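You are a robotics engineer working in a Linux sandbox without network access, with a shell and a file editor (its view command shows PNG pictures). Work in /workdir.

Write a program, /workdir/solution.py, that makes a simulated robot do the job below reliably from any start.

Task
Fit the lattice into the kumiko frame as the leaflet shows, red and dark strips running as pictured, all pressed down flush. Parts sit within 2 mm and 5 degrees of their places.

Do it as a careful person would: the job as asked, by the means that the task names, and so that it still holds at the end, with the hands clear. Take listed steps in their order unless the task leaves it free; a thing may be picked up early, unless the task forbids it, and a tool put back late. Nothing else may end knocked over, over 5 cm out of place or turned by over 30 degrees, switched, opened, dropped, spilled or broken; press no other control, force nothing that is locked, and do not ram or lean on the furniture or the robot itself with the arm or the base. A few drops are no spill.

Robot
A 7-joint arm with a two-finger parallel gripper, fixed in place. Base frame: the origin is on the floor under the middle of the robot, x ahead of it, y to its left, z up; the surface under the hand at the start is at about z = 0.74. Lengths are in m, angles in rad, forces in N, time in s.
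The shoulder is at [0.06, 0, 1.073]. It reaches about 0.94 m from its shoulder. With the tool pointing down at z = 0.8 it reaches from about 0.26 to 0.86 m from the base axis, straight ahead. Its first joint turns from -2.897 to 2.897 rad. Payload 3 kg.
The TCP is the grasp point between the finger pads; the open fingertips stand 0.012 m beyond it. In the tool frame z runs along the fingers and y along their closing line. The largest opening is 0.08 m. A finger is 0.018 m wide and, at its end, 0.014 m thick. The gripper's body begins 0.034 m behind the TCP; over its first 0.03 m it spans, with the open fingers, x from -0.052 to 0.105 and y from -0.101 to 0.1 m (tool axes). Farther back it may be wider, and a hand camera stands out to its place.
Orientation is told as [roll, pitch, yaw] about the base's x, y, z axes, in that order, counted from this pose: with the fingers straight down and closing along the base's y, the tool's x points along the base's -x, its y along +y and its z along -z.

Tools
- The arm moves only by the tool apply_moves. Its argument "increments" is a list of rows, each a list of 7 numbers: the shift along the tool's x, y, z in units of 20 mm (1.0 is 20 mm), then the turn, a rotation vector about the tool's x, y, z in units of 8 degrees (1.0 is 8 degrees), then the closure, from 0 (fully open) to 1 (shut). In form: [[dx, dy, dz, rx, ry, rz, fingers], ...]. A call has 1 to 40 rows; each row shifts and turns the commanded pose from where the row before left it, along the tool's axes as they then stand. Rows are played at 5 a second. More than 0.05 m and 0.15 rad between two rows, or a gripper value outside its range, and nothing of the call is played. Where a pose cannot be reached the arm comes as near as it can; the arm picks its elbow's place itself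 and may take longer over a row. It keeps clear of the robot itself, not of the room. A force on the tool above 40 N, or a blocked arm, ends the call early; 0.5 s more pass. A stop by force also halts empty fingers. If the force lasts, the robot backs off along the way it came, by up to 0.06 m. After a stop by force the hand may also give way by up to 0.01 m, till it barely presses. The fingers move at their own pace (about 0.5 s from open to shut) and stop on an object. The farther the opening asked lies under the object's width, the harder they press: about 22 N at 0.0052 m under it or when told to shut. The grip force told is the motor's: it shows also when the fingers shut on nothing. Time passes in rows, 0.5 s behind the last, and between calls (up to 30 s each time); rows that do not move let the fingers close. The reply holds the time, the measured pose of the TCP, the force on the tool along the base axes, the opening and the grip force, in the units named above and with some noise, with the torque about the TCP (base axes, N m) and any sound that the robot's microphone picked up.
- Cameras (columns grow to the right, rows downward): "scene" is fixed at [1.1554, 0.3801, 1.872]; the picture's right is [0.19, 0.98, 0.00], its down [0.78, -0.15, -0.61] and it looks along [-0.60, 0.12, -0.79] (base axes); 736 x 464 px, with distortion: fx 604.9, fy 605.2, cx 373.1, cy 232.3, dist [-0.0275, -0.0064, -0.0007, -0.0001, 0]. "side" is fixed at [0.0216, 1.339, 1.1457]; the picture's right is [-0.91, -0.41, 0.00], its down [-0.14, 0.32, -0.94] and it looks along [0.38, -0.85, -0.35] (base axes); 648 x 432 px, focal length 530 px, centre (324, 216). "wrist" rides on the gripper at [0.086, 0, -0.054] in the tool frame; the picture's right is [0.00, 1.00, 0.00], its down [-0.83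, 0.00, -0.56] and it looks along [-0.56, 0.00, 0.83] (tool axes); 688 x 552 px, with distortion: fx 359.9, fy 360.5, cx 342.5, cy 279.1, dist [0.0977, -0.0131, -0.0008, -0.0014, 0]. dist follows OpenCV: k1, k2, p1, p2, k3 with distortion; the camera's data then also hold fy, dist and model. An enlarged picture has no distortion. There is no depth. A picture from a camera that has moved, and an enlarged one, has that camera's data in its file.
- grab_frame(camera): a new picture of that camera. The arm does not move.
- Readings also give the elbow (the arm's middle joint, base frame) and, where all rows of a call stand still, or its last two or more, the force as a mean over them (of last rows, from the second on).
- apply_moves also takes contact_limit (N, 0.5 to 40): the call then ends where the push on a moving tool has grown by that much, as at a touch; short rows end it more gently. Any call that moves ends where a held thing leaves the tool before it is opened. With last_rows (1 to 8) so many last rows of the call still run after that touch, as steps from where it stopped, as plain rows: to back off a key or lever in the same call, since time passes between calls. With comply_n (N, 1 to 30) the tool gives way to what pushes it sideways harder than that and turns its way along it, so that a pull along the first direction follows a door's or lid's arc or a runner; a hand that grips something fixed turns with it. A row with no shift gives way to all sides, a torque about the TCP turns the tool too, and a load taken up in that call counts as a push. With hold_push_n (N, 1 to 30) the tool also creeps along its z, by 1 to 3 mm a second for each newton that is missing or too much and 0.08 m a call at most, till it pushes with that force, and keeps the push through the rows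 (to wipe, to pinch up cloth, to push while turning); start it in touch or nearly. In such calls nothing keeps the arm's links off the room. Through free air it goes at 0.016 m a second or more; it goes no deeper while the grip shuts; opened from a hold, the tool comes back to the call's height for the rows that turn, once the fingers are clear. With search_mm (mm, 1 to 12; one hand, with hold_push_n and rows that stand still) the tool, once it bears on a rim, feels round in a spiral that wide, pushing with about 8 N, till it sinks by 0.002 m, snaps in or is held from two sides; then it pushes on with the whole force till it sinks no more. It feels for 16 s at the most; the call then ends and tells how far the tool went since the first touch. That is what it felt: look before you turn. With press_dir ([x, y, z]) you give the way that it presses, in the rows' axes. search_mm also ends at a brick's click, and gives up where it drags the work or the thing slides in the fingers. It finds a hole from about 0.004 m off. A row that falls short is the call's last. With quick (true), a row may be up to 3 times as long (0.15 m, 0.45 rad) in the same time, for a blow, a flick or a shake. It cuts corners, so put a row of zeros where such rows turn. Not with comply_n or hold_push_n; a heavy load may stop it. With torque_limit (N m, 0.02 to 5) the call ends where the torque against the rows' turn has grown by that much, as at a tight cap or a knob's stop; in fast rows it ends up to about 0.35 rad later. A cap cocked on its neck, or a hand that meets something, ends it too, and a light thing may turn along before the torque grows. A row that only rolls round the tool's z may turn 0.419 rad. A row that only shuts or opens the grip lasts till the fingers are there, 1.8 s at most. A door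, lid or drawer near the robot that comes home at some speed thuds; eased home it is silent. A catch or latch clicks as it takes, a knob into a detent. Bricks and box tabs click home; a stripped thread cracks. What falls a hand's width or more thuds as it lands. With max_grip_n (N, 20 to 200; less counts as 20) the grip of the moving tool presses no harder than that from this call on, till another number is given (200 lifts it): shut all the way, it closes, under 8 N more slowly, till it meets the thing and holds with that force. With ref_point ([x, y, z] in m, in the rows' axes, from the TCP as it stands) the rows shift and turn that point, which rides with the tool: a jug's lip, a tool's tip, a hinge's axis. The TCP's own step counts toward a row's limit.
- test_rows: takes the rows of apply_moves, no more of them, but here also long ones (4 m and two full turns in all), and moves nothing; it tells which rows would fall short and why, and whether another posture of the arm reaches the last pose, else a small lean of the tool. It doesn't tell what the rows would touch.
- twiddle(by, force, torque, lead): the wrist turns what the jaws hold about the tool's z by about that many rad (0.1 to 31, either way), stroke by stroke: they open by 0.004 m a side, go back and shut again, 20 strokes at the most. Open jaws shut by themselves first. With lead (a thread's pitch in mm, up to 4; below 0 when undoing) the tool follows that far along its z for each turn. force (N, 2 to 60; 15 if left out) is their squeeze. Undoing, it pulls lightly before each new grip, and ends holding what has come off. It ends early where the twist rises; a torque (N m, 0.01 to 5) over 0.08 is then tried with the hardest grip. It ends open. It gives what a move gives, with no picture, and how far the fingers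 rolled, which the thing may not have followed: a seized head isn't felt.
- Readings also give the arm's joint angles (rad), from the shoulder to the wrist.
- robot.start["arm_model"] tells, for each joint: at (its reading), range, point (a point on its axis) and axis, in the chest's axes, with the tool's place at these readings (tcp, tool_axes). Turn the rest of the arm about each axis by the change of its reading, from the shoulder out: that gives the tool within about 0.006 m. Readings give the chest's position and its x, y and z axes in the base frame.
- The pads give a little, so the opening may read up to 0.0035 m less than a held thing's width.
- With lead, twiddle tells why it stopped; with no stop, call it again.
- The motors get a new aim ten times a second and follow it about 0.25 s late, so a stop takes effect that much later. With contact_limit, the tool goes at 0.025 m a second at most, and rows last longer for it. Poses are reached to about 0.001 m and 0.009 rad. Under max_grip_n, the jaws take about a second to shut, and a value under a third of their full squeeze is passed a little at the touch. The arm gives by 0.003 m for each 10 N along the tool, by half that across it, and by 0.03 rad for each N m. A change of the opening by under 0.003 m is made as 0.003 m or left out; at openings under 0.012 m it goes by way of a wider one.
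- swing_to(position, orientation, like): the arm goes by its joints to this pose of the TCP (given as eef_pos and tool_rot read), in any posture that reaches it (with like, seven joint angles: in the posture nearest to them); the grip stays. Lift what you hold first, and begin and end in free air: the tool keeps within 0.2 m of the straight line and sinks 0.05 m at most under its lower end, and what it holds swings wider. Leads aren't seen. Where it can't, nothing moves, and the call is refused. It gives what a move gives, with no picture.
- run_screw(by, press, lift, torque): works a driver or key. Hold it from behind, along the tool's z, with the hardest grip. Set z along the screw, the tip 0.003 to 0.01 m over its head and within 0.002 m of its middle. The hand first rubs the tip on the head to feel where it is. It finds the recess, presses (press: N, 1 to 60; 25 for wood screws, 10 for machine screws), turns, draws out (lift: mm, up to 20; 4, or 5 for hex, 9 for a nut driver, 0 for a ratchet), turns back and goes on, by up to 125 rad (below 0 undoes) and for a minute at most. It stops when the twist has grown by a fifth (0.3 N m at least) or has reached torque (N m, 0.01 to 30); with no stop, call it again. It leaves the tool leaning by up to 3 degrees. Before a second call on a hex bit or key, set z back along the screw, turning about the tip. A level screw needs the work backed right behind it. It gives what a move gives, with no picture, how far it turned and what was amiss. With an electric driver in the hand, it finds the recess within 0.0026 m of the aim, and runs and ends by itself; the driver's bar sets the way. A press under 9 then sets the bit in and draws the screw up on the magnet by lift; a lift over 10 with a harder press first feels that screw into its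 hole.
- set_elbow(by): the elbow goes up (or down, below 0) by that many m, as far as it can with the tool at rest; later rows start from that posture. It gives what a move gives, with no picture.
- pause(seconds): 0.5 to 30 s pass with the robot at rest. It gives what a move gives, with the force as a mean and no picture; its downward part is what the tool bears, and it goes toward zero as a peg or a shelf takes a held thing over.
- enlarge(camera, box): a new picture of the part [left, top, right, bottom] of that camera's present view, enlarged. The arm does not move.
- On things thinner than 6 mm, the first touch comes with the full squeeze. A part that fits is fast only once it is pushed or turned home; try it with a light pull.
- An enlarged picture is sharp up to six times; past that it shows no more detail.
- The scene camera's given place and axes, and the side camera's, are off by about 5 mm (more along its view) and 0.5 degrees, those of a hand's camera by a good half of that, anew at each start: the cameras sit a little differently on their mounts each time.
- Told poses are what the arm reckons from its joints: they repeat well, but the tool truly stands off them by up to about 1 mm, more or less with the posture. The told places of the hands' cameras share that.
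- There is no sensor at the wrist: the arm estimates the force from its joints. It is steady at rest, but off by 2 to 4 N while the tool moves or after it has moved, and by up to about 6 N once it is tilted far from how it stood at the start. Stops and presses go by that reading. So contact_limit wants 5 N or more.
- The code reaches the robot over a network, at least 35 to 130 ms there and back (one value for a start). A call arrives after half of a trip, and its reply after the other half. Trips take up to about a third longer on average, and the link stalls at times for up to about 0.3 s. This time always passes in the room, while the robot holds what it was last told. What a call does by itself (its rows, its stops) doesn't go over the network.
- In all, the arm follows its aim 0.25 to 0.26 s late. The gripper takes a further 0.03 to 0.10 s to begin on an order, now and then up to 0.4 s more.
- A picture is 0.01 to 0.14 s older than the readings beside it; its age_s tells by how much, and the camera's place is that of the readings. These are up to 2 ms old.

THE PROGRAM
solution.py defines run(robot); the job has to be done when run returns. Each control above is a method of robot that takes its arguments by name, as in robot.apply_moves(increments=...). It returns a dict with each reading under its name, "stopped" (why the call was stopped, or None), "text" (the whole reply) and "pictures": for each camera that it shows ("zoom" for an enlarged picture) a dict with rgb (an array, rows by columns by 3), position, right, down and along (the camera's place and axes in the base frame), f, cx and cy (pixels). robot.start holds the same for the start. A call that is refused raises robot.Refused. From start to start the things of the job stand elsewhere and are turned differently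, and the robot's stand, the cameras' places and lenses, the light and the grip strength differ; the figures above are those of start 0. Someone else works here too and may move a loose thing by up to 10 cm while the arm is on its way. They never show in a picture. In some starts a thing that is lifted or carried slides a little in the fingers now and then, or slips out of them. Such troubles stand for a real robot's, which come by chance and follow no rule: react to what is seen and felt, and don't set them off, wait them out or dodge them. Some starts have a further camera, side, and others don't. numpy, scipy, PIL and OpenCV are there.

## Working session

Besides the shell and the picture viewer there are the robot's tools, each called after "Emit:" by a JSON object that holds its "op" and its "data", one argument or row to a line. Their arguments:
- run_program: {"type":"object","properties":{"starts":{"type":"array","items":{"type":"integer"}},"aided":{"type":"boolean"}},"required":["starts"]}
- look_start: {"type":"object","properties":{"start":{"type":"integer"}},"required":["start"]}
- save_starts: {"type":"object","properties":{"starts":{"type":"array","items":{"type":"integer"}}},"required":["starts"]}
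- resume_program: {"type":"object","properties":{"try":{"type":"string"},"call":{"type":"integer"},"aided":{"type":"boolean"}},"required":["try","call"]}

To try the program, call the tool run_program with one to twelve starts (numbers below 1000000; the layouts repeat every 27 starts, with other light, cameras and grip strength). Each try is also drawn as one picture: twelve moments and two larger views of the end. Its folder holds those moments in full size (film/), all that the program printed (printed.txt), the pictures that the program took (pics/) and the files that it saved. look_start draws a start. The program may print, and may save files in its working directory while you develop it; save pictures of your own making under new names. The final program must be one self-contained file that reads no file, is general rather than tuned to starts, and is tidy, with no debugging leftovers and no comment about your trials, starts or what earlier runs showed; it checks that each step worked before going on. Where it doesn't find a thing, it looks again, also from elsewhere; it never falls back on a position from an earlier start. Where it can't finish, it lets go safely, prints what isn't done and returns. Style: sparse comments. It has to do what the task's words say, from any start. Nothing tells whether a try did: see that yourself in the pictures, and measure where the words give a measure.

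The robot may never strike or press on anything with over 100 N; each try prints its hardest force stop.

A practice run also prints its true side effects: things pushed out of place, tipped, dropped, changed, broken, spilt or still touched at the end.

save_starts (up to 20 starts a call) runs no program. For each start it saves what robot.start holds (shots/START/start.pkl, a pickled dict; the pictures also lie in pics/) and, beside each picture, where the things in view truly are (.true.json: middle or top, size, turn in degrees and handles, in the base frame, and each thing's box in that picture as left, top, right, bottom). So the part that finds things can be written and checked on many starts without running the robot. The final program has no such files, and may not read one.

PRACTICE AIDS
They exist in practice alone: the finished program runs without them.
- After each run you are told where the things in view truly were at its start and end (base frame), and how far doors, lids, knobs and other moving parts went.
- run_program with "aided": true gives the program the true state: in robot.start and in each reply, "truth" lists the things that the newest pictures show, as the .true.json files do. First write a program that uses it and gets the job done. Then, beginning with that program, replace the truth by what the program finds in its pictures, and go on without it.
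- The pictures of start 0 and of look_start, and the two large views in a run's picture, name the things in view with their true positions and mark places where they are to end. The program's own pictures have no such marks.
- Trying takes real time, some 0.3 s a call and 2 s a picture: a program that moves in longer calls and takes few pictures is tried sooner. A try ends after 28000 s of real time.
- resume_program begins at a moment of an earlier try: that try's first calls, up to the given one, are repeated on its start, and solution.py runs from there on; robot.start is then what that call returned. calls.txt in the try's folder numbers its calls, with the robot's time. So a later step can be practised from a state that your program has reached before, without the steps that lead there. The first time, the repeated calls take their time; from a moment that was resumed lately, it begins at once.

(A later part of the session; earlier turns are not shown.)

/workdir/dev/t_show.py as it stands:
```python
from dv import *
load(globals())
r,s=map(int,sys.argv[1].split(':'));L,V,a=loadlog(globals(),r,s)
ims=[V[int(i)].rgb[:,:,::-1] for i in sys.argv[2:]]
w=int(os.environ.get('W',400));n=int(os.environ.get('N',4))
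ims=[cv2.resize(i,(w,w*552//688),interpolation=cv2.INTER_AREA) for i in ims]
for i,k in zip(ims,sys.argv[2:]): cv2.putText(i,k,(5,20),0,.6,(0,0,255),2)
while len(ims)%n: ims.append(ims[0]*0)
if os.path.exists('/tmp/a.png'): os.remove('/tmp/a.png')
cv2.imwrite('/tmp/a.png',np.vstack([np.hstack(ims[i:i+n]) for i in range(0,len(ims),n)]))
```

View /tmp/a.png

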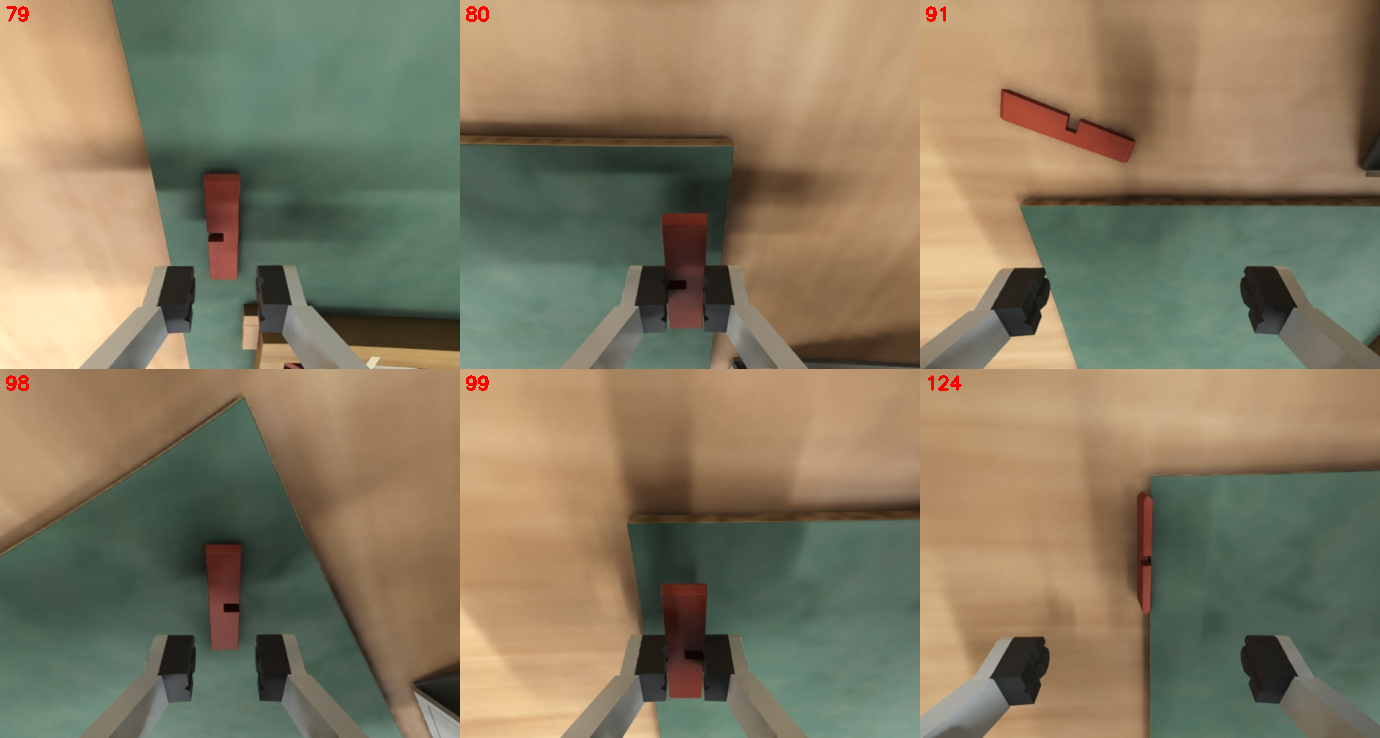

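```bash
cd /workdir/dev; grep -v "shows\|press" ../runs/025_start74/out.txt | cut -c1-120 | sed -n 5,42p; N=3 W=460 python3 t_show.py 025:74 35 36 37 86 93 106
```

```text
  inspect long bar [-255.  121.  -11.] tilt 0 q 0.94 22
   STOP stopped in row 24: the held thing left the tool; the command ['rest_on_rim', 'travel', 'go', 'play']
Trying again: stopped on the way: stopped in row 24: the held thing left the tool; the commanded pose is now the measure
survey [0, 3, 5, 4] leaflet [ -2. 189. -27.] 35
  inspect long bar [34. 30. -8.] tilt 89 q 0.57 38
  inspect: no long bar [34. 30. -8.] q 0.57 41
Trying again: no long bar is in sight. [123] 41
survey [1, 2, 3, 6] leaflet [ -2. 191. -27.] 51
  inspect short bar [ 23.  35. -11.] tilt 10 q 0.55 54
  stage short bar [ 1. -1.  0.  0.  0.  0.] True
Trying again: the short bar has moved. [143] 55
survey [1, 2, 5, 4] leaflet [ -2. 189. -27.] 65
  inspect long bar [23. 32. -7.] tilt 90 q 0.64 68
  shove long bar [28. -5.  0.] False
  inspect: no long bar [47. 27.  3.] q 0.64 72
Trying again: no long bar is in sight. [169] 72
survey [2, 1, 4, 5] leaflet [  1. 191. -27.] 82
  inspect short bar [24. 32. -6.] tilt 90 q 0.65 85
  shove short bar [28. -5.  0.] False
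  inspect long bar [38. 30. -8.] tilt 89 q 0.56 89
  inspect long bar [33. 30. -8.] tilt 90 q 0.57 92
  stage long bar [ 2. -1.  0.  0.  0.  0.] True
  inspect: no long bar [240.  30. -15.] q 1.00 96
Trying again: no long bar is in sight. [213] 96
survey [1, 3, 5, 5] leaflet [ -3. 191. -27.] 106
  inspect long bar [194.  29.  -6.] tilt 90 q 0.87 109
  stage long bar [2. 1. 0. 0. 0. 0.] True
   STOP stopped in row 4: the held thing left the tool; the commande ['set_down', 'travel', 'go', 'play']
Trying again: stopped on the way: stopped in row 4: the held thing left the tool; the commanded pose is now the measured
survey [1, 2, 5, 5] leaflet [  2. 191. -27.] 120
  inspect long bar [238.  30. -15.] tilt 90 q 0.85 123
   STOP stopped in row 3: the held thing left the tool; the commande ['stand_up', 'travel', 'go', 'play']
Trying again: stopped on the way: stopped in row 3: the held thing left the tool; the commanded pose is now the measured
survey [1, 2, 5, 5] leaflet [ -1. 189. -27.] 134
  inspect long bar [237.  25. -15.] tilt 90 q 0.85 137
  stand_up brink [-0.   -1.18 -0.  ] [[34 34]] at [ 0.3   0.22 -0.71] 139
  inspect long bar [271. -60. -10.] tilt 0 q 0.86 142
  rest 143 q 1.00 0.89 [ 0.7  0.4 -0.6] [ 1.   0.3 -0. ] 0.0053
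```

View /tmp/a.png

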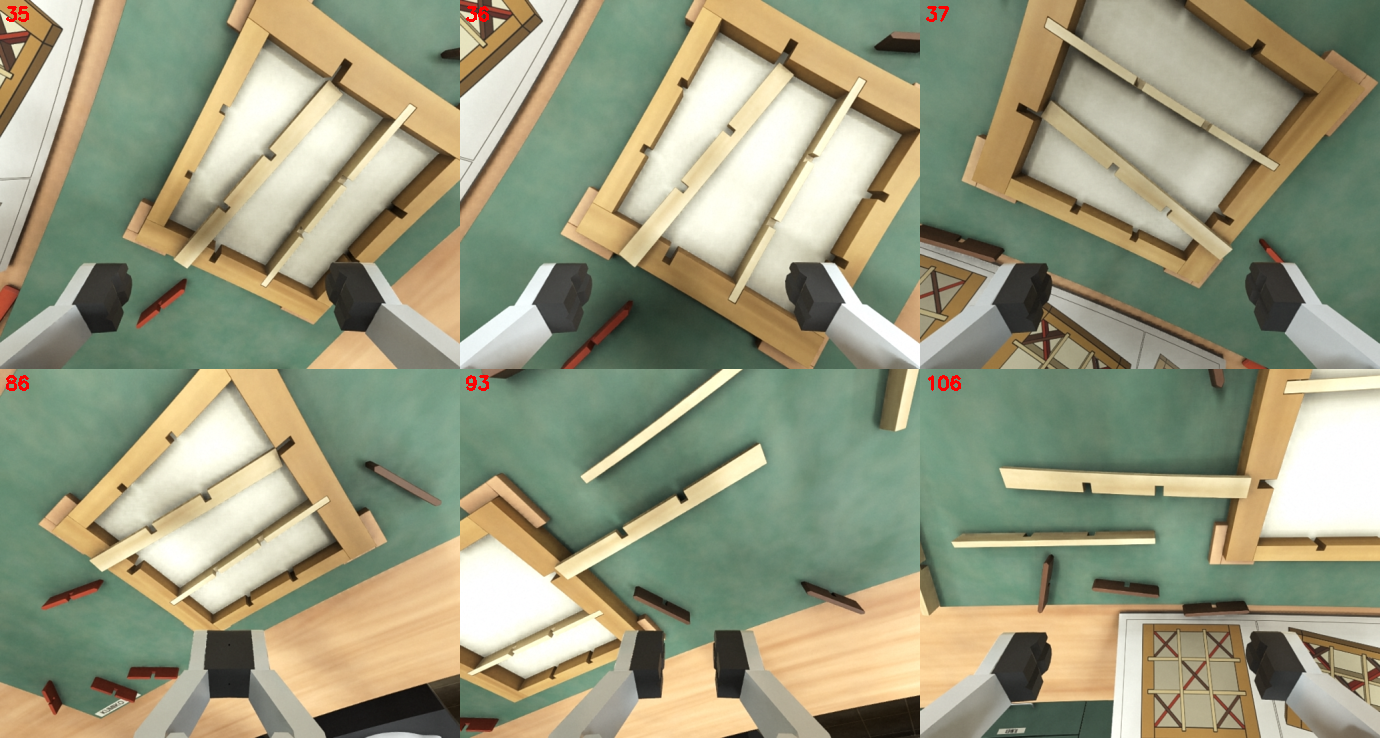

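```bash
cd /workdir/dev; wc -l m*.py h_*.py; cat build.sh rep.sh; cat m1_base.py m2_view.py
```

```text
   99 m1_base.py
  119 m2_view.py
  235 m3_arm.py
  164 m4_fit.py
  290 m5_parts.py
  224 m6_room.py
  159 m7_grasp.py
   74 m8_hold.py
  498 m9_job.py
   15 mont.py
   13 h_arm.py
   44 h_flip.py
   20 h_hard.py
   42 h_ins.py
   31 h_log.py
   13 h_run.py
   11 h_survey.py
 2051 total
#!/bin/bash
# build.sh [hook files...]: concatenates the modules (and dev-only hooks) into solution.py
cd /workdir/dev
python3 - "$@" <<'P'
import sys,glob
parts=[open(f).read().strip('\n') for f in sorted(glob.glob('m[0-9]_*.py'))+sys.argv[1:]]
open('../solution.py','w').write('\n\n\n'.join(parts)+'\n')
P
python3 -m py_compile ../solution.py && wc -l ../solution.py
#!/bin/bash
# rep.sh RUN [lines]: unusual lines of each try
for f in /workdir/runs/$1*/out.txt; do echo "== $(basename $(dirname $f)) inserts $(grep -c '^  insert' $f)"
grep -v "as much as was asked\|^   press 15 -\?0\.[0-7]\|^  inspect.*tilt [0-3] q 0.[6-9]\|^   shows\|^  rest.*q \(0.[7-9].\|1.00\) 0.[5-9]\|^  insert.* -\?[0-8]\.[0-9]* *\] force 10 " $f | cut -c1-130 | head -${2:-25}; done
"""Fits the kumiko lattice into its frame.

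Kit axes: origin in the middle of the frame's top, u along the long bars, v toward the leaflet.
Part axes: x along the part, y through its thickness, z up as it sits in the finished panel.
"""
import copy
import itertools
from collections import namedtuple

import cv2
import numpy as np
from scipy.spatial.transform import Rotation

MM = 1e-3
DEG = np.pi / 180
X, Y, Z = np.eye(3)

Kind = namedtuple("Kind", "name colour length thick point notches notch_side count")
LONG = Kind("long bar", "pale", 186 * MM, 6 * MM, 0, (-28 * MM, 28 * MM), 1, 2)
SHORT = Kind("short bar", "pale", 172 * MM, 6 * MM, 0, (-28 * MM, 28 * MM), -1, 2)
RED = Kind("red strip", "red", 70 * MM, 5 * MM, 2.5 * MM, (0,), 1, 5)
DARK = Kind("dark strip", "dark", 70 * MM, 5 * MM, 2.5 * MM, (0,), -1, 5)
KINDS = (LONG, SHORT, RED, DARK)
HEIGHT = 15 * MM
PLAY = 0.15 * MM
ROUNDING = 0.12 * MM

FRAME_HALF = np.array([105, 97]) * MM
OPENING_HALF = 81 * MM
BAR_AT = 28 * MM
MAT_HALF = np.array([400, 160]) * MM
MAT_SHIFT = 10 * MM
MAT_Z = -18 * MM
TABLE_Z = -27 * MM
MAT_HUE = np.array([-0.22, 0.18])
PALENESS = np.array([-1, 0.4, -0.05])
LABEL = np.array([[-397, -146], [-285, -116]]) * MM
ROUGH_TOP = 0.74 - TABLE_Z
LEAFLET_HALF = 210 * MM
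LEAFLET_SLOPE = 306 * MM
LEAFLET_LEAN = 30 * DEG


class Trouble(Exception):
    """A step did not work out."""


def turn(vector):
    return Rotation.from_rotvec(vector).as_matrix()


def turn_of(matrix):
    return Rotation.from_matrix(matrix).as_rotvec()


def unit(v):
    return v / np.linalg.norm(v, axis=-1, keepdims=True)


def wrap(angle):
    return (angle + np.pi) % (2 * np.pi) - np.pi


class Pose:
    def __init__(self, p=(0, 0, 0), R=None):
        self.p = np.array(p, float)
        self.R = np.eye(3) if R is None else R

    def __matmul__(self, other):
        return Pose(self.p + self.R @ other.p, self.R @ other.R)

    def inverse(self):
        return Pose(-self.R.T @ self.p, self.R.T)

    def out(self, points):
        return np.asarray(points) @ self.R.T + self.p

    def into(self, points):
        return (np.asarray(points) - self.p) @ self.R

    def shifted(self, by):
        return Pose(self.p + by, self.R)

    def nudged(self, step):
        """Shifted by step[:3] and turned by step[3:], both in its own axes."""
        return self @ Pose(step[:3], turn(step[3:6]))

    @property
    def yaw(self):
        return np.arctan2(self.R[1, 0], self.R[0, 0])


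def level(p, yaw):
    return Pose(p, turn(Z * yaw))


def distance(a, b):
    """A shift and a turn in one number, with a radian as 0.1 m."""
    return np.linalg.norm(a.p - b.p) + 0.1 * np.linalg.norm(turn_of(a.R.T @ b.R))
BOX_GRID = np.array(list(itertools.product(np.linspace(-1, 1, 7), repeat=3)))


class View:
    """A picture with its camera; mount corrects the camera's told place, gains its colour cast."""

    def __init__(self, picture, mount=None, gains=1):
        self.rgb = np.ascontiguousarray(picture["rgb"])
        self.size = np.array(self.rgb.shape[1::-1])
        axes = np.stack([picture["right"], picture["down"], picture["along"]], 1)
        self.told = Pose(picture["position"], Rotation.from_matrix(axes).as_matrix())
        self.pose = self.told if mount is None else self.told.nudged(mount)
        self.f = np.array([picture["f"], picture.get("fy", picture["f"])])
        self.centre = np.array([picture["cx"], picture["cy"]])
        self.dist = picture.get("dist")
        self.smooth = cv2.GaussianBlur((self.rgb * gains).astype(np.float32), (0, 0), 0.7)
        self.hidden = np.zeros(self.rgb.shape[:2], np.uint8)
        self.white = np.percentile(hues(self.smooth[::4, ::4])[..., 2], 90)

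    def project(self, points, pose=None):
        local = (pose or self.pose).into(points)
        xy = local[..., :2] / np.maximum(local[..., 2:], 1e-3)
        xy = np.clip(xy, -2, 2)
        if self.dist is not None:
            k1, k2, p1, p2, k3 = self.dist
            x, y = xy[..., 0], xy[..., 1]
            r = np.minimum(x * x + y * y, 2.5)
            gain = 1 + r * (k1 + r * (k2 + r * k3))
            xy = np.stack([x * gain + 2 * p1 * x * y + p2 * (r + 2 * x * x),
                           y * gain + p1 * (r + 2 * y * y) + 2 * p2 * x * y], -1)
        return xy * self.f + self.centre

    def covered(self, boxes, margin=0.0):
        """The pixels that the boxes cover."""
        mask = np.zeros(self.rgb.shape[:2], np.uint8)
        for pose, half in boxes:
            points = pose.out(BOX_GRID * (half + margin))
            local = self.pose.into(points)
            ahead = local[:, 2] > 0.01
            if ahead.any():
                flat = (local[ahead, :2] / local[ahead, 2:]).astype(np.float32)
                ring = points[ahead][cv2.convexHull(flat, returnPoints=False)[:, 0]]
                ring = np.linspace(ring, np.roll(ring, -1, 0), 16, axis=1).reshape(-1, 3)
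                cv2.fillPoly(mask, [np.round(self.project(ring) * 8).astype(np.int32)], 255, shift=3)
        return mask > 0

    def hide(self, boxes, margin=0.0):
        self.hidden[self.covered(boxes, margin)] = 255

    def shows(self, pixels):
        inside = np.all((pixels >= 2) & (pixels <= self.size - 3), -1)
        return inside & (sample(self.hidden, pixels) == 0)

    def pixel_size(self, points):
        return self.pose.into(points)[..., 2] / self.f[0]


def sample(image, pixels):
    shape = pixels.shape[:-1]
    count = int(np.prod(shape))
    grid = np.zeros((count // 256 + 1, 256, 2), np.float32)
    grid.reshape(-1, 2)[:count] = pixels.reshape(-1, 2)
    values = cv2.remap(image, grid, None, cv2.INTER_LINEAR, borderMode=cv2.BORDER_REPLICATE)
    return values.reshape((-1,) + image.shape[2:])[:count].reshape(shape + image.shape[2:])


def plane_grid(pose, us, vs):
    u, v = np.meshgrid(us, vs)
    return pose.out(np.stack([u, v, 0 * u], -1))


def hues(rgb):
    """Log ratios red/green and green/blue, and log brightness."""
    r, g, b = np.moveaxis(np.log(rgb + 4.0), -1, 0)
    return np.stack([r - g, g - b, g], -1)


def balancing_gains(view, around, half):
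    """Colour gains that give the mat, the greenest thing on the table, its usual hue."""
    steps = np.linspace(-half, half, 150)
    pixels = view.project(plane_grid(Pose([around[0], around[1], ROUGH_TOP + MAT_Z]), steps, steps))
    own = hues(sample(view.smooth, pixels))[view.shows(pixels)]
    own = own[own[:, 2] > np.log(45)]
    if len(own) < 100:
        return np.ones(3)
    mat = own[own[:, 0] < np.percentile(own[:, 0], 4) + 0.07]
    rg, gb = np.clip(np.median(mat[:, :2], 0) - MAT_HUE, -0.13, 0.13)
    return np.exp([-rg, 0, gb])


def find_kit(view, around, half):
    """Rough pose of the frame, known by white paper in oak on the green mat; None if not in view."""
    cell = 3 * MM
    steps = np.arange(-half, half, cell)
    grid = plane_grid(Pose([around[0], around[1], ROUGH_TOP - 8 * MM]), steps, steps)
    pixels = view.project(grid)
    seen = view.shows(pixels)
    rg, gb, light = np.moveaxis(hues(sample(view.smooth, pixels)), -1, 0)
    green = seen & (rg < -0.12) & (gb > 0)
    white = seen & (light > np.log(130)) & (rg > -0.15) & (rg + gb < 0.3)
    oak = seen & (rg > 0.02) & (rg + gb > 0.33)
    reach = np.arange(-0.41, 0.411, cell)
    x, y = np.meshgrid(reach, reach)
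    best, found = 0, None
    for yaw in np.arange(0, 180, 3) * DEG:
        u = x * np.cos(yaw) + y * np.sin(yaw)
        v = y * np.cos(yaw) - x * np.sin(yaw)
        box = lambda a, b: (abs(u) < a) & (abs(v) < b)
        zones = ((white, box(0.072, 0.072)), (oak, box(*FRAME_HALF) & ~box(0.083, 0.083)),
                 (green, box(0.15, 0.14) & ~box(0.118, 0.11)), (green, box(*MAT_HALF) & ~box(0.15, 1)))
        shares = [cv2.filter2D(mask.astype(np.float32), -1, zone.astype(np.float32) / zone.sum(),
                               borderType=cv2.BORDER_CONSTANT) for mask, zone in zones]
        score = np.prod(shares[:3], 0) * (0.3 + shares[3])
        at = np.unravel_index(score.argmax(), score.shape)
        if score[at] > best:
            best, found = score[at], level([*grid[at][:2], ROUGH_TOP], yaw)
    return found if best > 0.4 else None
```

```bash
cd /workdir/dev; cat m3_arm.py m4_fit.py
```

```text
DOWN = np.diag([-1.0, 1.0, -1.0])
SHOULDER = np.array([0.06, 0, 1.073])
UPPER_ARM, FOREARM, WRIST_BACK, WRIST_ASIDE = 0.3266, 0.3928, 0.207, 0.088
FOREARM_BEND = 12.1 * DEG
WIND_MIDDLE, WIND_EASY, WIND_RANGE = 0.785, 2.6, 2.74
STEP = np.array([MM] * 3 + [0.5 * DEG] * 3)
TIGHT = STEP * (0.15, 0.15, 0.6, 0.45, 0.45, 0.17)
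LOOSE = STEP * 0.7
FULL_GAP = 80 * MM
TIP = 12 * MM
FINGER_HALF = 9 * MM
CAMERA = Pose([0.086, 0, -0.054], turn(Y * -34 * DEG) @ turn(Z * 90 * DEG))


def hand(p, yaw, pitch=0.0, roll=0.0):
    """Hand pose; the camera looks toward yaw, and straight down at a pitch of 34 degrees."""
    return Pose(p, turn(Z * yaw) @ turn(Y * pitch) @ turn(X * roll) @ DOWN)


def swung(pose, step):
    """Shifted by step[:3] and turned by step[3:], both in the base's axes."""
    return Pose(pose.p + step[:3], turn(step[3:]) @ pose.R)


def backed(pose, by):
    return pose @ Pose(-by * Z)


def bearing(p):
    return np.arctan2(p[1] - SHOULDER[1], p[0] - SHOULDER[0])


def lean_and_heading(pose):
    """Splits a hand pose; the heading is unwrapped the way the last joint has to go."""
    axis = np.cross(-Z, pose.R[:, 2])
    size = np.linalg.norm(axis)
    lean = axis * np.arctan2(size, -pose.R[2, 2]) / max(size, 1e-12)
    middle = bearing(pose.p) + WIND_MIDDLE
    return lean, middle + wrap(Pose(R=turn(-lean) @ pose.R @ DOWN).yaw - middle)


def heading(pose):
    return lean_and_heading(pose)[1]


def glide(a, b, stride=0.04):
    """Evenly spaced hand poses after a, up to b."""
    (lean_a, yaw_a), (lean_b, yaw_b) = lean_and_heading(a), lean_and_heading(b)
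    swing = abs(yaw_b - yaw_a) + np.linalg.norm(lean_b - lean_a)
    count = int(max(np.linalg.norm(b.p - a.p) / stride, swing / min(0.14, 8 * stride))) + 1
    return [Pose(a.p + t * (b.p - a.p), turn(lean_a + t * (lean_b - lean_a))
                 @ turn(Z * (yaw_a + t * (yaw_b - yaw_a))) @ DOWN)
            for t in np.arange(1, count + 1) / count]


def posture(pose):
    """Elbow, wrist, the reach to spare and whether the wrist is clear of its dead point, with the elbow up."""
    axis = pose.R[:, 2]
    flange = pose.p - WRIST_BACK * axis
    forward = unit((flange - SHOULDER) * (1, 1, 0))
    for _ in range(4):
        wrist = flange - WRIST_ASIDE * unit(forward - (forward @ axis) * axis)
        span = np.linalg.norm(wrist - SHOULDER)
        out = (wrist - SHOULDER) / span
        up = unit(Z - out[2] * out)
        left = np.cross(up, out)
        ahead = min((span ** 2 + UPPER_ARM ** 2 - FOREARM ** 2) / (2 * span), UPPER_ARM)
        elbow = SHOULDER + ahead * out + np.sqrt(max(UPPER_ARM ** 2 - ahead ** 2, 0)) * up
        forward = turn(left * FOREARM_BEND) @ unit(wrist - elbow)
        bend = np.cross(forward, axis) @ left
        if bend < 0.1:
            break
    return elbow, wrist, UPPER_ARM + FOREARM - span, bend > 0.12 or (bend > -0.2 and abs(axis @ left) < 0.1)


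def overwound(pose, wrist):
    """By how much the last joint would pass its limit with the elbow up; the arm then drops its elbow."""
    axis, ahead = pose.R[:, 2], -pose.R[:, 0]
    link = pose.p - WRIST_BACK * axis - wrist
    rough = heading(pose) - bearing(pose.p)
    wind = rough + wrap(np.arctan2(np.cross(ahead, link) @ axis, ahead @ link) - rough)
    return max(abs(wind - WIND_MIDDLE) - WIND_EASY, 0)


def spare_reach(pose):
    """Below zero where the arm is too short, too folded, wound too far or too straight in the wrist."""
    if abs(heading(pose) - bearing(pose.p) - WIND_MIDDLE) > WIND_RANGE:
        return -1.0
    _, wrist, spare, supple = posture(pose)
    return spare if spare < 0.46 and supple and overwound(pose, wrist) < 0.65 else -1.0


class Boxes:
    def __init__(self, boxes):
        self.p = np.array([pose.p for pose, _ in boxes])
        self.R = np.array([pose.R for pose, _ in boxes])
        self.half = np.array([half for _, half in boxes])

    def gaps(self, pose, others):
        """Separation, below zero for an overlap, of each box (carried by pose) from each of the others."""
        n, m = len(self.p), len(others.p)
        mine, theirs = pose.R @ self.R, others.R
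        a, b = mine.transpose(0, 2, 1)[:, None], theirs.transpose(0, 2, 1)[None]
        crossed = np.cross(a[:, :, :, None], b[:, :, None] + 1e-7 * np.array([1, 2, 3])).reshape(n, m, 9, 3)
        axes = np.concatenate([np.broadcast_to(a, (n, m, 3, 3)), np.broadcast_to(b, (n, m, 3, 3)), unit(crossed)], 2)
        apart = abs(axes @ (others.p - pose.out(self.p)[:, None])[..., None])
        apart -= abs(axes @ mine[:, None]) @ self.half[:, None, :, None]
        apart -= abs(axes @ theirs[None]) @ others.half[None, :, :, None]
        return apart.max((2, 3))

    def distances(self, points):
        local = np.einsum("nmi,mij->nmj", points[:, None] - self.p, self.R)
        return np.linalg.norm(np.maximum(abs(local) - self.half, 0), axis=-1)


def block(low, high, pose=Pose()):
    low, high = np.array(low, float), np.array(high, float)
    return pose @ Pose((low + high) / 2), abs(high - low) / 2


def finger_blocks(gap, girth=0.0):
    """Boxes around the fingers; girth widens them above their very tips."""
    sizes = [(FINGER_HALF, 0.014, -0.008, TIP), (0.0105, 0.027, -0.036, -0.008)]
    if girth:
        sizes.append((FINGER_HALF + girth, 0.014 + girth, -0.008, TIP - girth))
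    return [block((-wide, side * gap / 2, low), (wide, side * (gap / 2 + thick), high))
            for wide, thick, low, high in sizes for side in (-1, 1)]


HAND_BLOCKS = [block((-0.034, -0.102, -0.11), (0.034, 0.102, -0.034)),
               block((-0.035, -0.105, -0.16), (0.035, 0, -0.11)),
               block((-0.053, -0.045, -0.14), (0, 0.045, -0.034)),
               block((0, -0.03, -0.1), (0.113, 0.03, -0.042))]


def arm_balls(pose):
    """Centres and radii of balls around the wrist, the forearm, which bulges to the left, and the elbow."""
    elbow, wrist, *_ = posture(pose)
    axis = pose.R[:, 2]
    left = unit(np.cross(Z, wrist - SHOULDER))
    back = turn(left * FOREARM_BEND) @ (elbow - wrist)
    bulge = unit(np.cross(-back, axis) + 0.1 * left)
    centres = [pose.p - length * axis for length in (0.13, 0.19, 0.24)]
    centres += [wrist + t * back + s * bulge for t in (0, 0.17, 0.35) for s in (0, 0.04, 0.08)]
    centres += [wrist + t * back for t in (0.55, 0.7, 0.85)]
    centres += [elbow + t * (wrist + 0.7 * back - elbow) + s * left for t in (0.4, 0) for s in (-0.06, 0, 0.06)]
    return np.array(centres), np.r_[[0.052] * 3, [0.058] * 15, [0.064 + 0.13 * overwound(pose, wrist)] * 3]


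class Arm:
    """Keeps the commanded pose, from which the rows count, and the latest readings."""

    def __init__(self, robot):
        self.robot = robot
        self.mount, self.gains = np.zeros(6), np.ones(3)
        self.read(robot.start)
        self.aim = self.tcp
        self.opening = min(self.gap, FULL_GAP)

    def read(self, reply):
        self.tcp = Pose(reply["eef_pos"], Rotation.from_euler("xyz", reply["tool_rot"]).as_matrix() @ DOWN)
        self.elbow = np.array(reply["elbow"])
        self.gap = reply["finger_gap"]
        self.stopped = reply.get("stopped")

    def rows(self, poses):
        rows, last = [], self.aim
        for pose in poses:
            step = last.inverse() @ pose
            rows.append([float(x) for x in (*step.p / 0.02, *turn_of(step.R) / (8 * DEG), 1 - self.opening / FULL_GAP)])
            last = pose
        return rows

    def play(self, poses, **options):
        """Runs through the poses; False if the robot stopped on the way."""
        for first in range(0, len(poses), 40):
            chunk = poses[first:first + 40]
            self.read(self.robot.apply_moves(increments=self.rows(chunk), **options))
            self.aim = self.tcp if self.stopped else chunk[-1]
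            if self.stopped:
                return False
        return True

    def go(self, *goals, stride=0.04, rest=0, **options):
        poses = [self.aim]
        for goal in goals:
            poses += glide(poses[-1], goal, stride)
        return self.play(poses[1:] + poses[-1:] * rest, **options)

    def settle(self, goal, tolerance=TIGHT, tries=25):
        """Comes closer to goal than the arm's smallest step: each axis that is off goes out and back."""
        self.go(goal, stride=0.01, rest=1)
        for count in range(tries):
            miss = np.r_[self.tcp.p - goal.p, turn_of(self.tcp.R @ goal.R.T)]
            off = abs(miss) > tolerance * (1 + count / tries)
            if not off.any():
                break
            known = np.clip(miss, -STEP / 2, STEP / 2)
            self.aim = swung(self.aim, (miss - 0.75 * known) * off)
            away = off * STEP * (2.2 + count * 0.618 % 1) * np.r_[-np.sign(miss[:2]), 1, 0.7, 0.7, 1]
            self.play([swung(goal, away), goal, goal])

    def raise_elbow(self):
        """The elbow drifts aside as the hand turns; this brings it back over the arm."""
        elbow, wrist, *_ = posture(self.tcp)
        out = unit(wrist - SHOULDER)
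        aside = (self.elbow - SHOULDER) @ unit(np.cross(Z, out))
        if abs(aside) > 0.006 + 0.13 * np.linalg.norm(np.cross(elbow - SHOULDER, out)):
            self.read(self.robot.set_elbow(by=0.3))

    def grip(self, opening):
        self.opening = float(np.clip(opening, 0, FULL_GAP))
        self.play([self.aim] * 2)

    def picture(self, around=None, margin=0.0):
        """A wrist picture, enlarged to the given points if there are any."""
        if around is None:
            picture = self.robot.grab_frame(camera="wrist")["pictures"]["wrist"]
        else:
            lens = View(self.robot.start["pictures"]["wrist"])
            camera = (self.tcp @ CAMERA).nudged(self.mount)
            pixels = lens.project(around, camera)
            pad = margin / camera.into(around)[:, 2].min() * lens.f[0]
            low, high = np.maximum(pixels.min(0) - pad, 0), np.minimum(pixels.max(0) + pad, lens.size)
            half = lens.size / 2 * np.clip(((high - low) / lens.size).max(), 1 / 6, 1)
            middle = np.clip((low + high) / 2, half, lens.size - half)
            box = [int(x) for x in (*middle - half, *middle + half)]
            picture = self.robot.enlarge(camera="wrist", box=box)["pictures"]["zoom"]
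        return self.framed(picture)

    def framed(self, picture):
        view = View(picture, self.mount, self.gains)
        view.tcp = self.tcp
        view.hide([(self.tcp @ pose, half) for pose, half in finger_blocks(self.gap)], 1.5 * MM)
        return view
class Edges:
    """Points along straight edges, given as (start, end, normal of one face, normal of the other)."""

    def __init__(self, segments, spacing, fewest=1):
        rows = []
        for start, end, first, second in segments:
            start, end = np.array(start, float), np.array(end, float)
            count = max(int(np.ceil(np.linalg.norm(end - start) / spacing)), fewest)
            step = (end - start) / count
            rows += [(start + (i + 0.5) * step, step, first, second) for i in range(count)]
        table = np.array(rows, float)
        self.step, self.faces = table[:, 1], table[:, 2:]
        self.at = table[:, 0] - ROUNDING * self.faces.sum(1) * (1 - self.faces.prod(1).sum(1, keepdims=True))


def picked(edges, keep):
    edges = copy.copy(edges)
    edges.at, edges.step, edges.faces = edges.at[keep], edges.step[keep], edges.faces[keep]
    return edges


Sight = namedtuple("Sight", "view edges image")
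Trace = namedtuple("Trace", "at normal found noise scale tried")


def trace(sight, camera, reach):
    """Searches across the edges: in a colour image for any step, in a grey one for a fall at the outline."""
    view, edges, image = sight
    facing = np.einsum("nkj,nj->nk", edges.faces, unit(camera.p - edges.at)) > 0
    pixels = view.project(edges.at, camera)
    keep = (facing.any(1) if image.ndim == 3 else facing.sum(1) == 1) & view.shows(pixels)
    keep &= camera.into(edges.at)[:, 2] > 0.02
    at, pixels = edges.at[keep], pixels[keep]
    along = view.project(at + edges.step[keep], camera) - pixels
    normal = unit(along[:, ::-1] * (1, -1) + 1e-9)
    outward = view.project(at + edges.faces[keep].sum(1) * MM, camera) - pixels
    normal *= np.where((normal * outward).sum(1) < 0, -1, 1)[:, None]
    scale = camera.into(at)[:, 2] / view.f[0]
    span = np.maximum(reach / scale, 2)
    count = int(2 * span.max(initial=2)) + 3
    offsets = np.arange(-count, count + 1) / 2
    line = pixels[:, None] + offsets[:, None] * normal[:, None]
    profile = np.mean([sample(image, line + t * along[:, None]) for t in (-0.4, -0.2, 0, 0.2, 0.4)], 0)
    fall = profile[:, :-4] - profile[:, 4:]
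    strength = fall
    if image.ndim == 3:
        strength = np.linalg.norm(fall, axis=-1) / np.sqrt(100 * profile.mean((1, 2))[:, None] + 500)
    offsets = offsets[2:-2]
    middle = strength[:, 1:-1]
    peaks = (middle >= strength[:, :-2]) & (middle > strength[:, 2:]) & view.shows(line[:, 3:-3])
    near = np.maximum(1 - 0.5 * (offsets[1:-1] / span[:, None]) ** 2, 0) * (abs(offsets[1:-1]) <= span[:, None])
    merit = np.where(peaks, middle * near, 0)
    row, best = np.arange(len(at)), merit.argmax(1) + 1
    before, top, after = (strength[row, best + k] for k in (-1, 0, 1))
    offset = offsets[best] + 0.25 * (before - after) / np.minimum(before - 2 * top + after, -1e-9)
    good = merit.max(1, initial=0) > 0.05
    noise = np.hypot(0.25 + 0.05 / np.maximum(top, 0.05), 0.04 * MM / scale)
    found = pixels + offset[:, None] * normal
    tried = good | np.isfinite(strength[:, len(offsets) // 2])
    return Trace(at[good], normal[good], found[good], noise[good], scale[good], tried.sum())


def fit(sights, cameras, spread, reaches, start=None):
    """Least squares on traced edges.

    cameras(x) gives each sight's camera in the axes of its edges, spread the expected size of each x.
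    Returns x and, for each sight, the number of edge points that agree and that were looked for.
    """
    spread = np.array(spread, float)
    x = np.zeros(len(spread)) if start is None else np.array(start, float)
    for reach in reaches:
        traces = [trace(sight, camera, reach) for sight, camera in zip(sights, cameras(x))]
        noise = np.concatenate([t.noise for t in traces])
        tolerance = np.maximum(1.5 * noise, reach / 4 / np.concatenate([t.scale for t in traces]))

        def misses(x):
            return np.concatenate([((sight.view.project(t.at, camera) - t.found) * t.normal).sum(1)
                                   for sight, camera, t in zip(sights, cameras(x), traces)])

        miss = misses(x)
        slopes = np.stack([misses(x + step) - miss for step in np.eye(len(x)) * 1e-5], 1) / 1e-5
        change = np.zeros(len(x))
        for _ in range(6):
            weight = 1 / (1 + ((miss + slopes @ change) / tolerance) ** 2) ** 2 / np.hypot(noise, tolerance) ** 2
            normal = slopes.T @ (weight[:, None] * slopes) + np.diag(spread ** -2)
            change = -np.linalg.solve(normal, slopes.T @ (weight * miss) + x / spread ** 2)
        x = x + change
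    agree = abs(miss + slopes @ change) < 2 * tolerance
    ends = np.cumsum([len(t.at) for t in traces])[:-1]
    return x, np.array([(a.sum(), t.tried) for a, t in zip(np.split(agree, ends), traces)])


def share(counts):
    agreeing, tried = np.reshape(counts, (-1, 2)).sum(0)
    return agreeing / max(tried, 8)


def fit_body(sights, pose, spread, reaches):
    """Refines the pose of the body whose edges the sights hold."""
    x, counts = fit(sights, lambda x: [pose.nudged(x).inverse() @ s.view.pose for s in sights], spread, reaches)
    return pose.nudged(x), counts


def frame_sides():
    """For each side of the frame: outward and along directions, outer half size, and the slots' far end."""
    for sign in (-1, 1):
        yield sign * X, Y, FRAME_HALF[0], LONG.length / 2 + PLAY
        yield sign * Y, X, FRAME_HALF[1], SHORT.length / 2 + PLAY


def frame_outline():
    """Where the oak meets the mat or the paper."""
    segments = []
    for out, along, outer, _ in frame_sides():
        for at, face, foot in ((outer, out, MAT_Z), (OPENING_HALF, -out, -HEIGHT)):
            for z, cap in ((0, Z), (foot, -Z)):
                segments.append((at * out - 0.065 * along + z * Z, at * out + 0.065 * along + z * Z, face, cap))
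    return Edges(segments, 6 * MM)


def frame_rim(bars=()):
    """The edges of the frame's top, with those of the bars whose middles are given."""
    segments = []
    slot = LONG.thick / 2 + PLAY
    for middle in bars:
        aside = unit(middle * (1, 1, 0))
        along = np.cross(aside, Z)
        for side, (low, high) in itertools.product((-1, 1), ((-0.078, -0.034), (-0.022, 0.022), (0.034, 0.078))):
            edge = (BAR_AT + side * LONG.thick / 2) * aside
            segments.append((edge + low * along, edge + high * along, side * aside, Z))
    for out, along, outer, end in frame_sides():
        segments.append((outer * out - 0.07 * along, outer * out + 0.07 * along, out, Z))
        for low, high in ((-0.08, -0.032), (-0.024, 0.024), (0.032, 0.08)):
            segments.append((OPENING_HALF * out + low * along, OPENING_HALF * out + high * along, -out, Z))
        for at in (-BAR_AT, BAR_AT):
            if any(at * along @ middle > 1e-4 for middle in bars):
                continue
            segments.append((end * out + (at - 2.5 * MM) * along, end * out + (at + 2.5 * MM) * along, -out, Z))
            for side in (-1, 1):
                wall = (at + side * slot) * along
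                segments.append(((OPENING_HALF + 0.7 * MM) * out + wall, (end - 0.7 * MM) * out + wall, -side * along, Z))
    return Edges(segments, 6 * MM, 5)


FRAME_OUTLINE, FRAME_RIM = frame_outline(), frame_rim()


def warmth(view):
    rg, gb, _ = np.moveaxis(hues(view.smooth), -1, 0)
    return (rg + gb).astype(np.float32)


def calibrate(views, kit):
    """Finds the frame and the camera's true mount together, from views around the frame."""
    def cameras(x):
        back = kit.nudged(x[:6]).inverse()
        return [back @ view.told.nudged(x[6:]) for view in views]

    spread = [0.02, 0.02, 0.01, 0.002, 0.002, 0.05] + [0.004] * 3 + [0.006] * 3
    rough = [Sight(view, FRAME_OUTLINE, warmth(view)) for view in views]
    x, _ = fit(rough, cameras, spread, np.array([20, 14, 8, 4, 2]) * MM)
    fine = [Sight(view, FRAME_RIM, view.smooth) for view in views]
    x, counts = fit(fine, cameras, spread, np.array([1.5, 1.2, 1, 0.8]) * MM, x)
    return kit.nudged(x[:6]), x[6:], share(counts)
```

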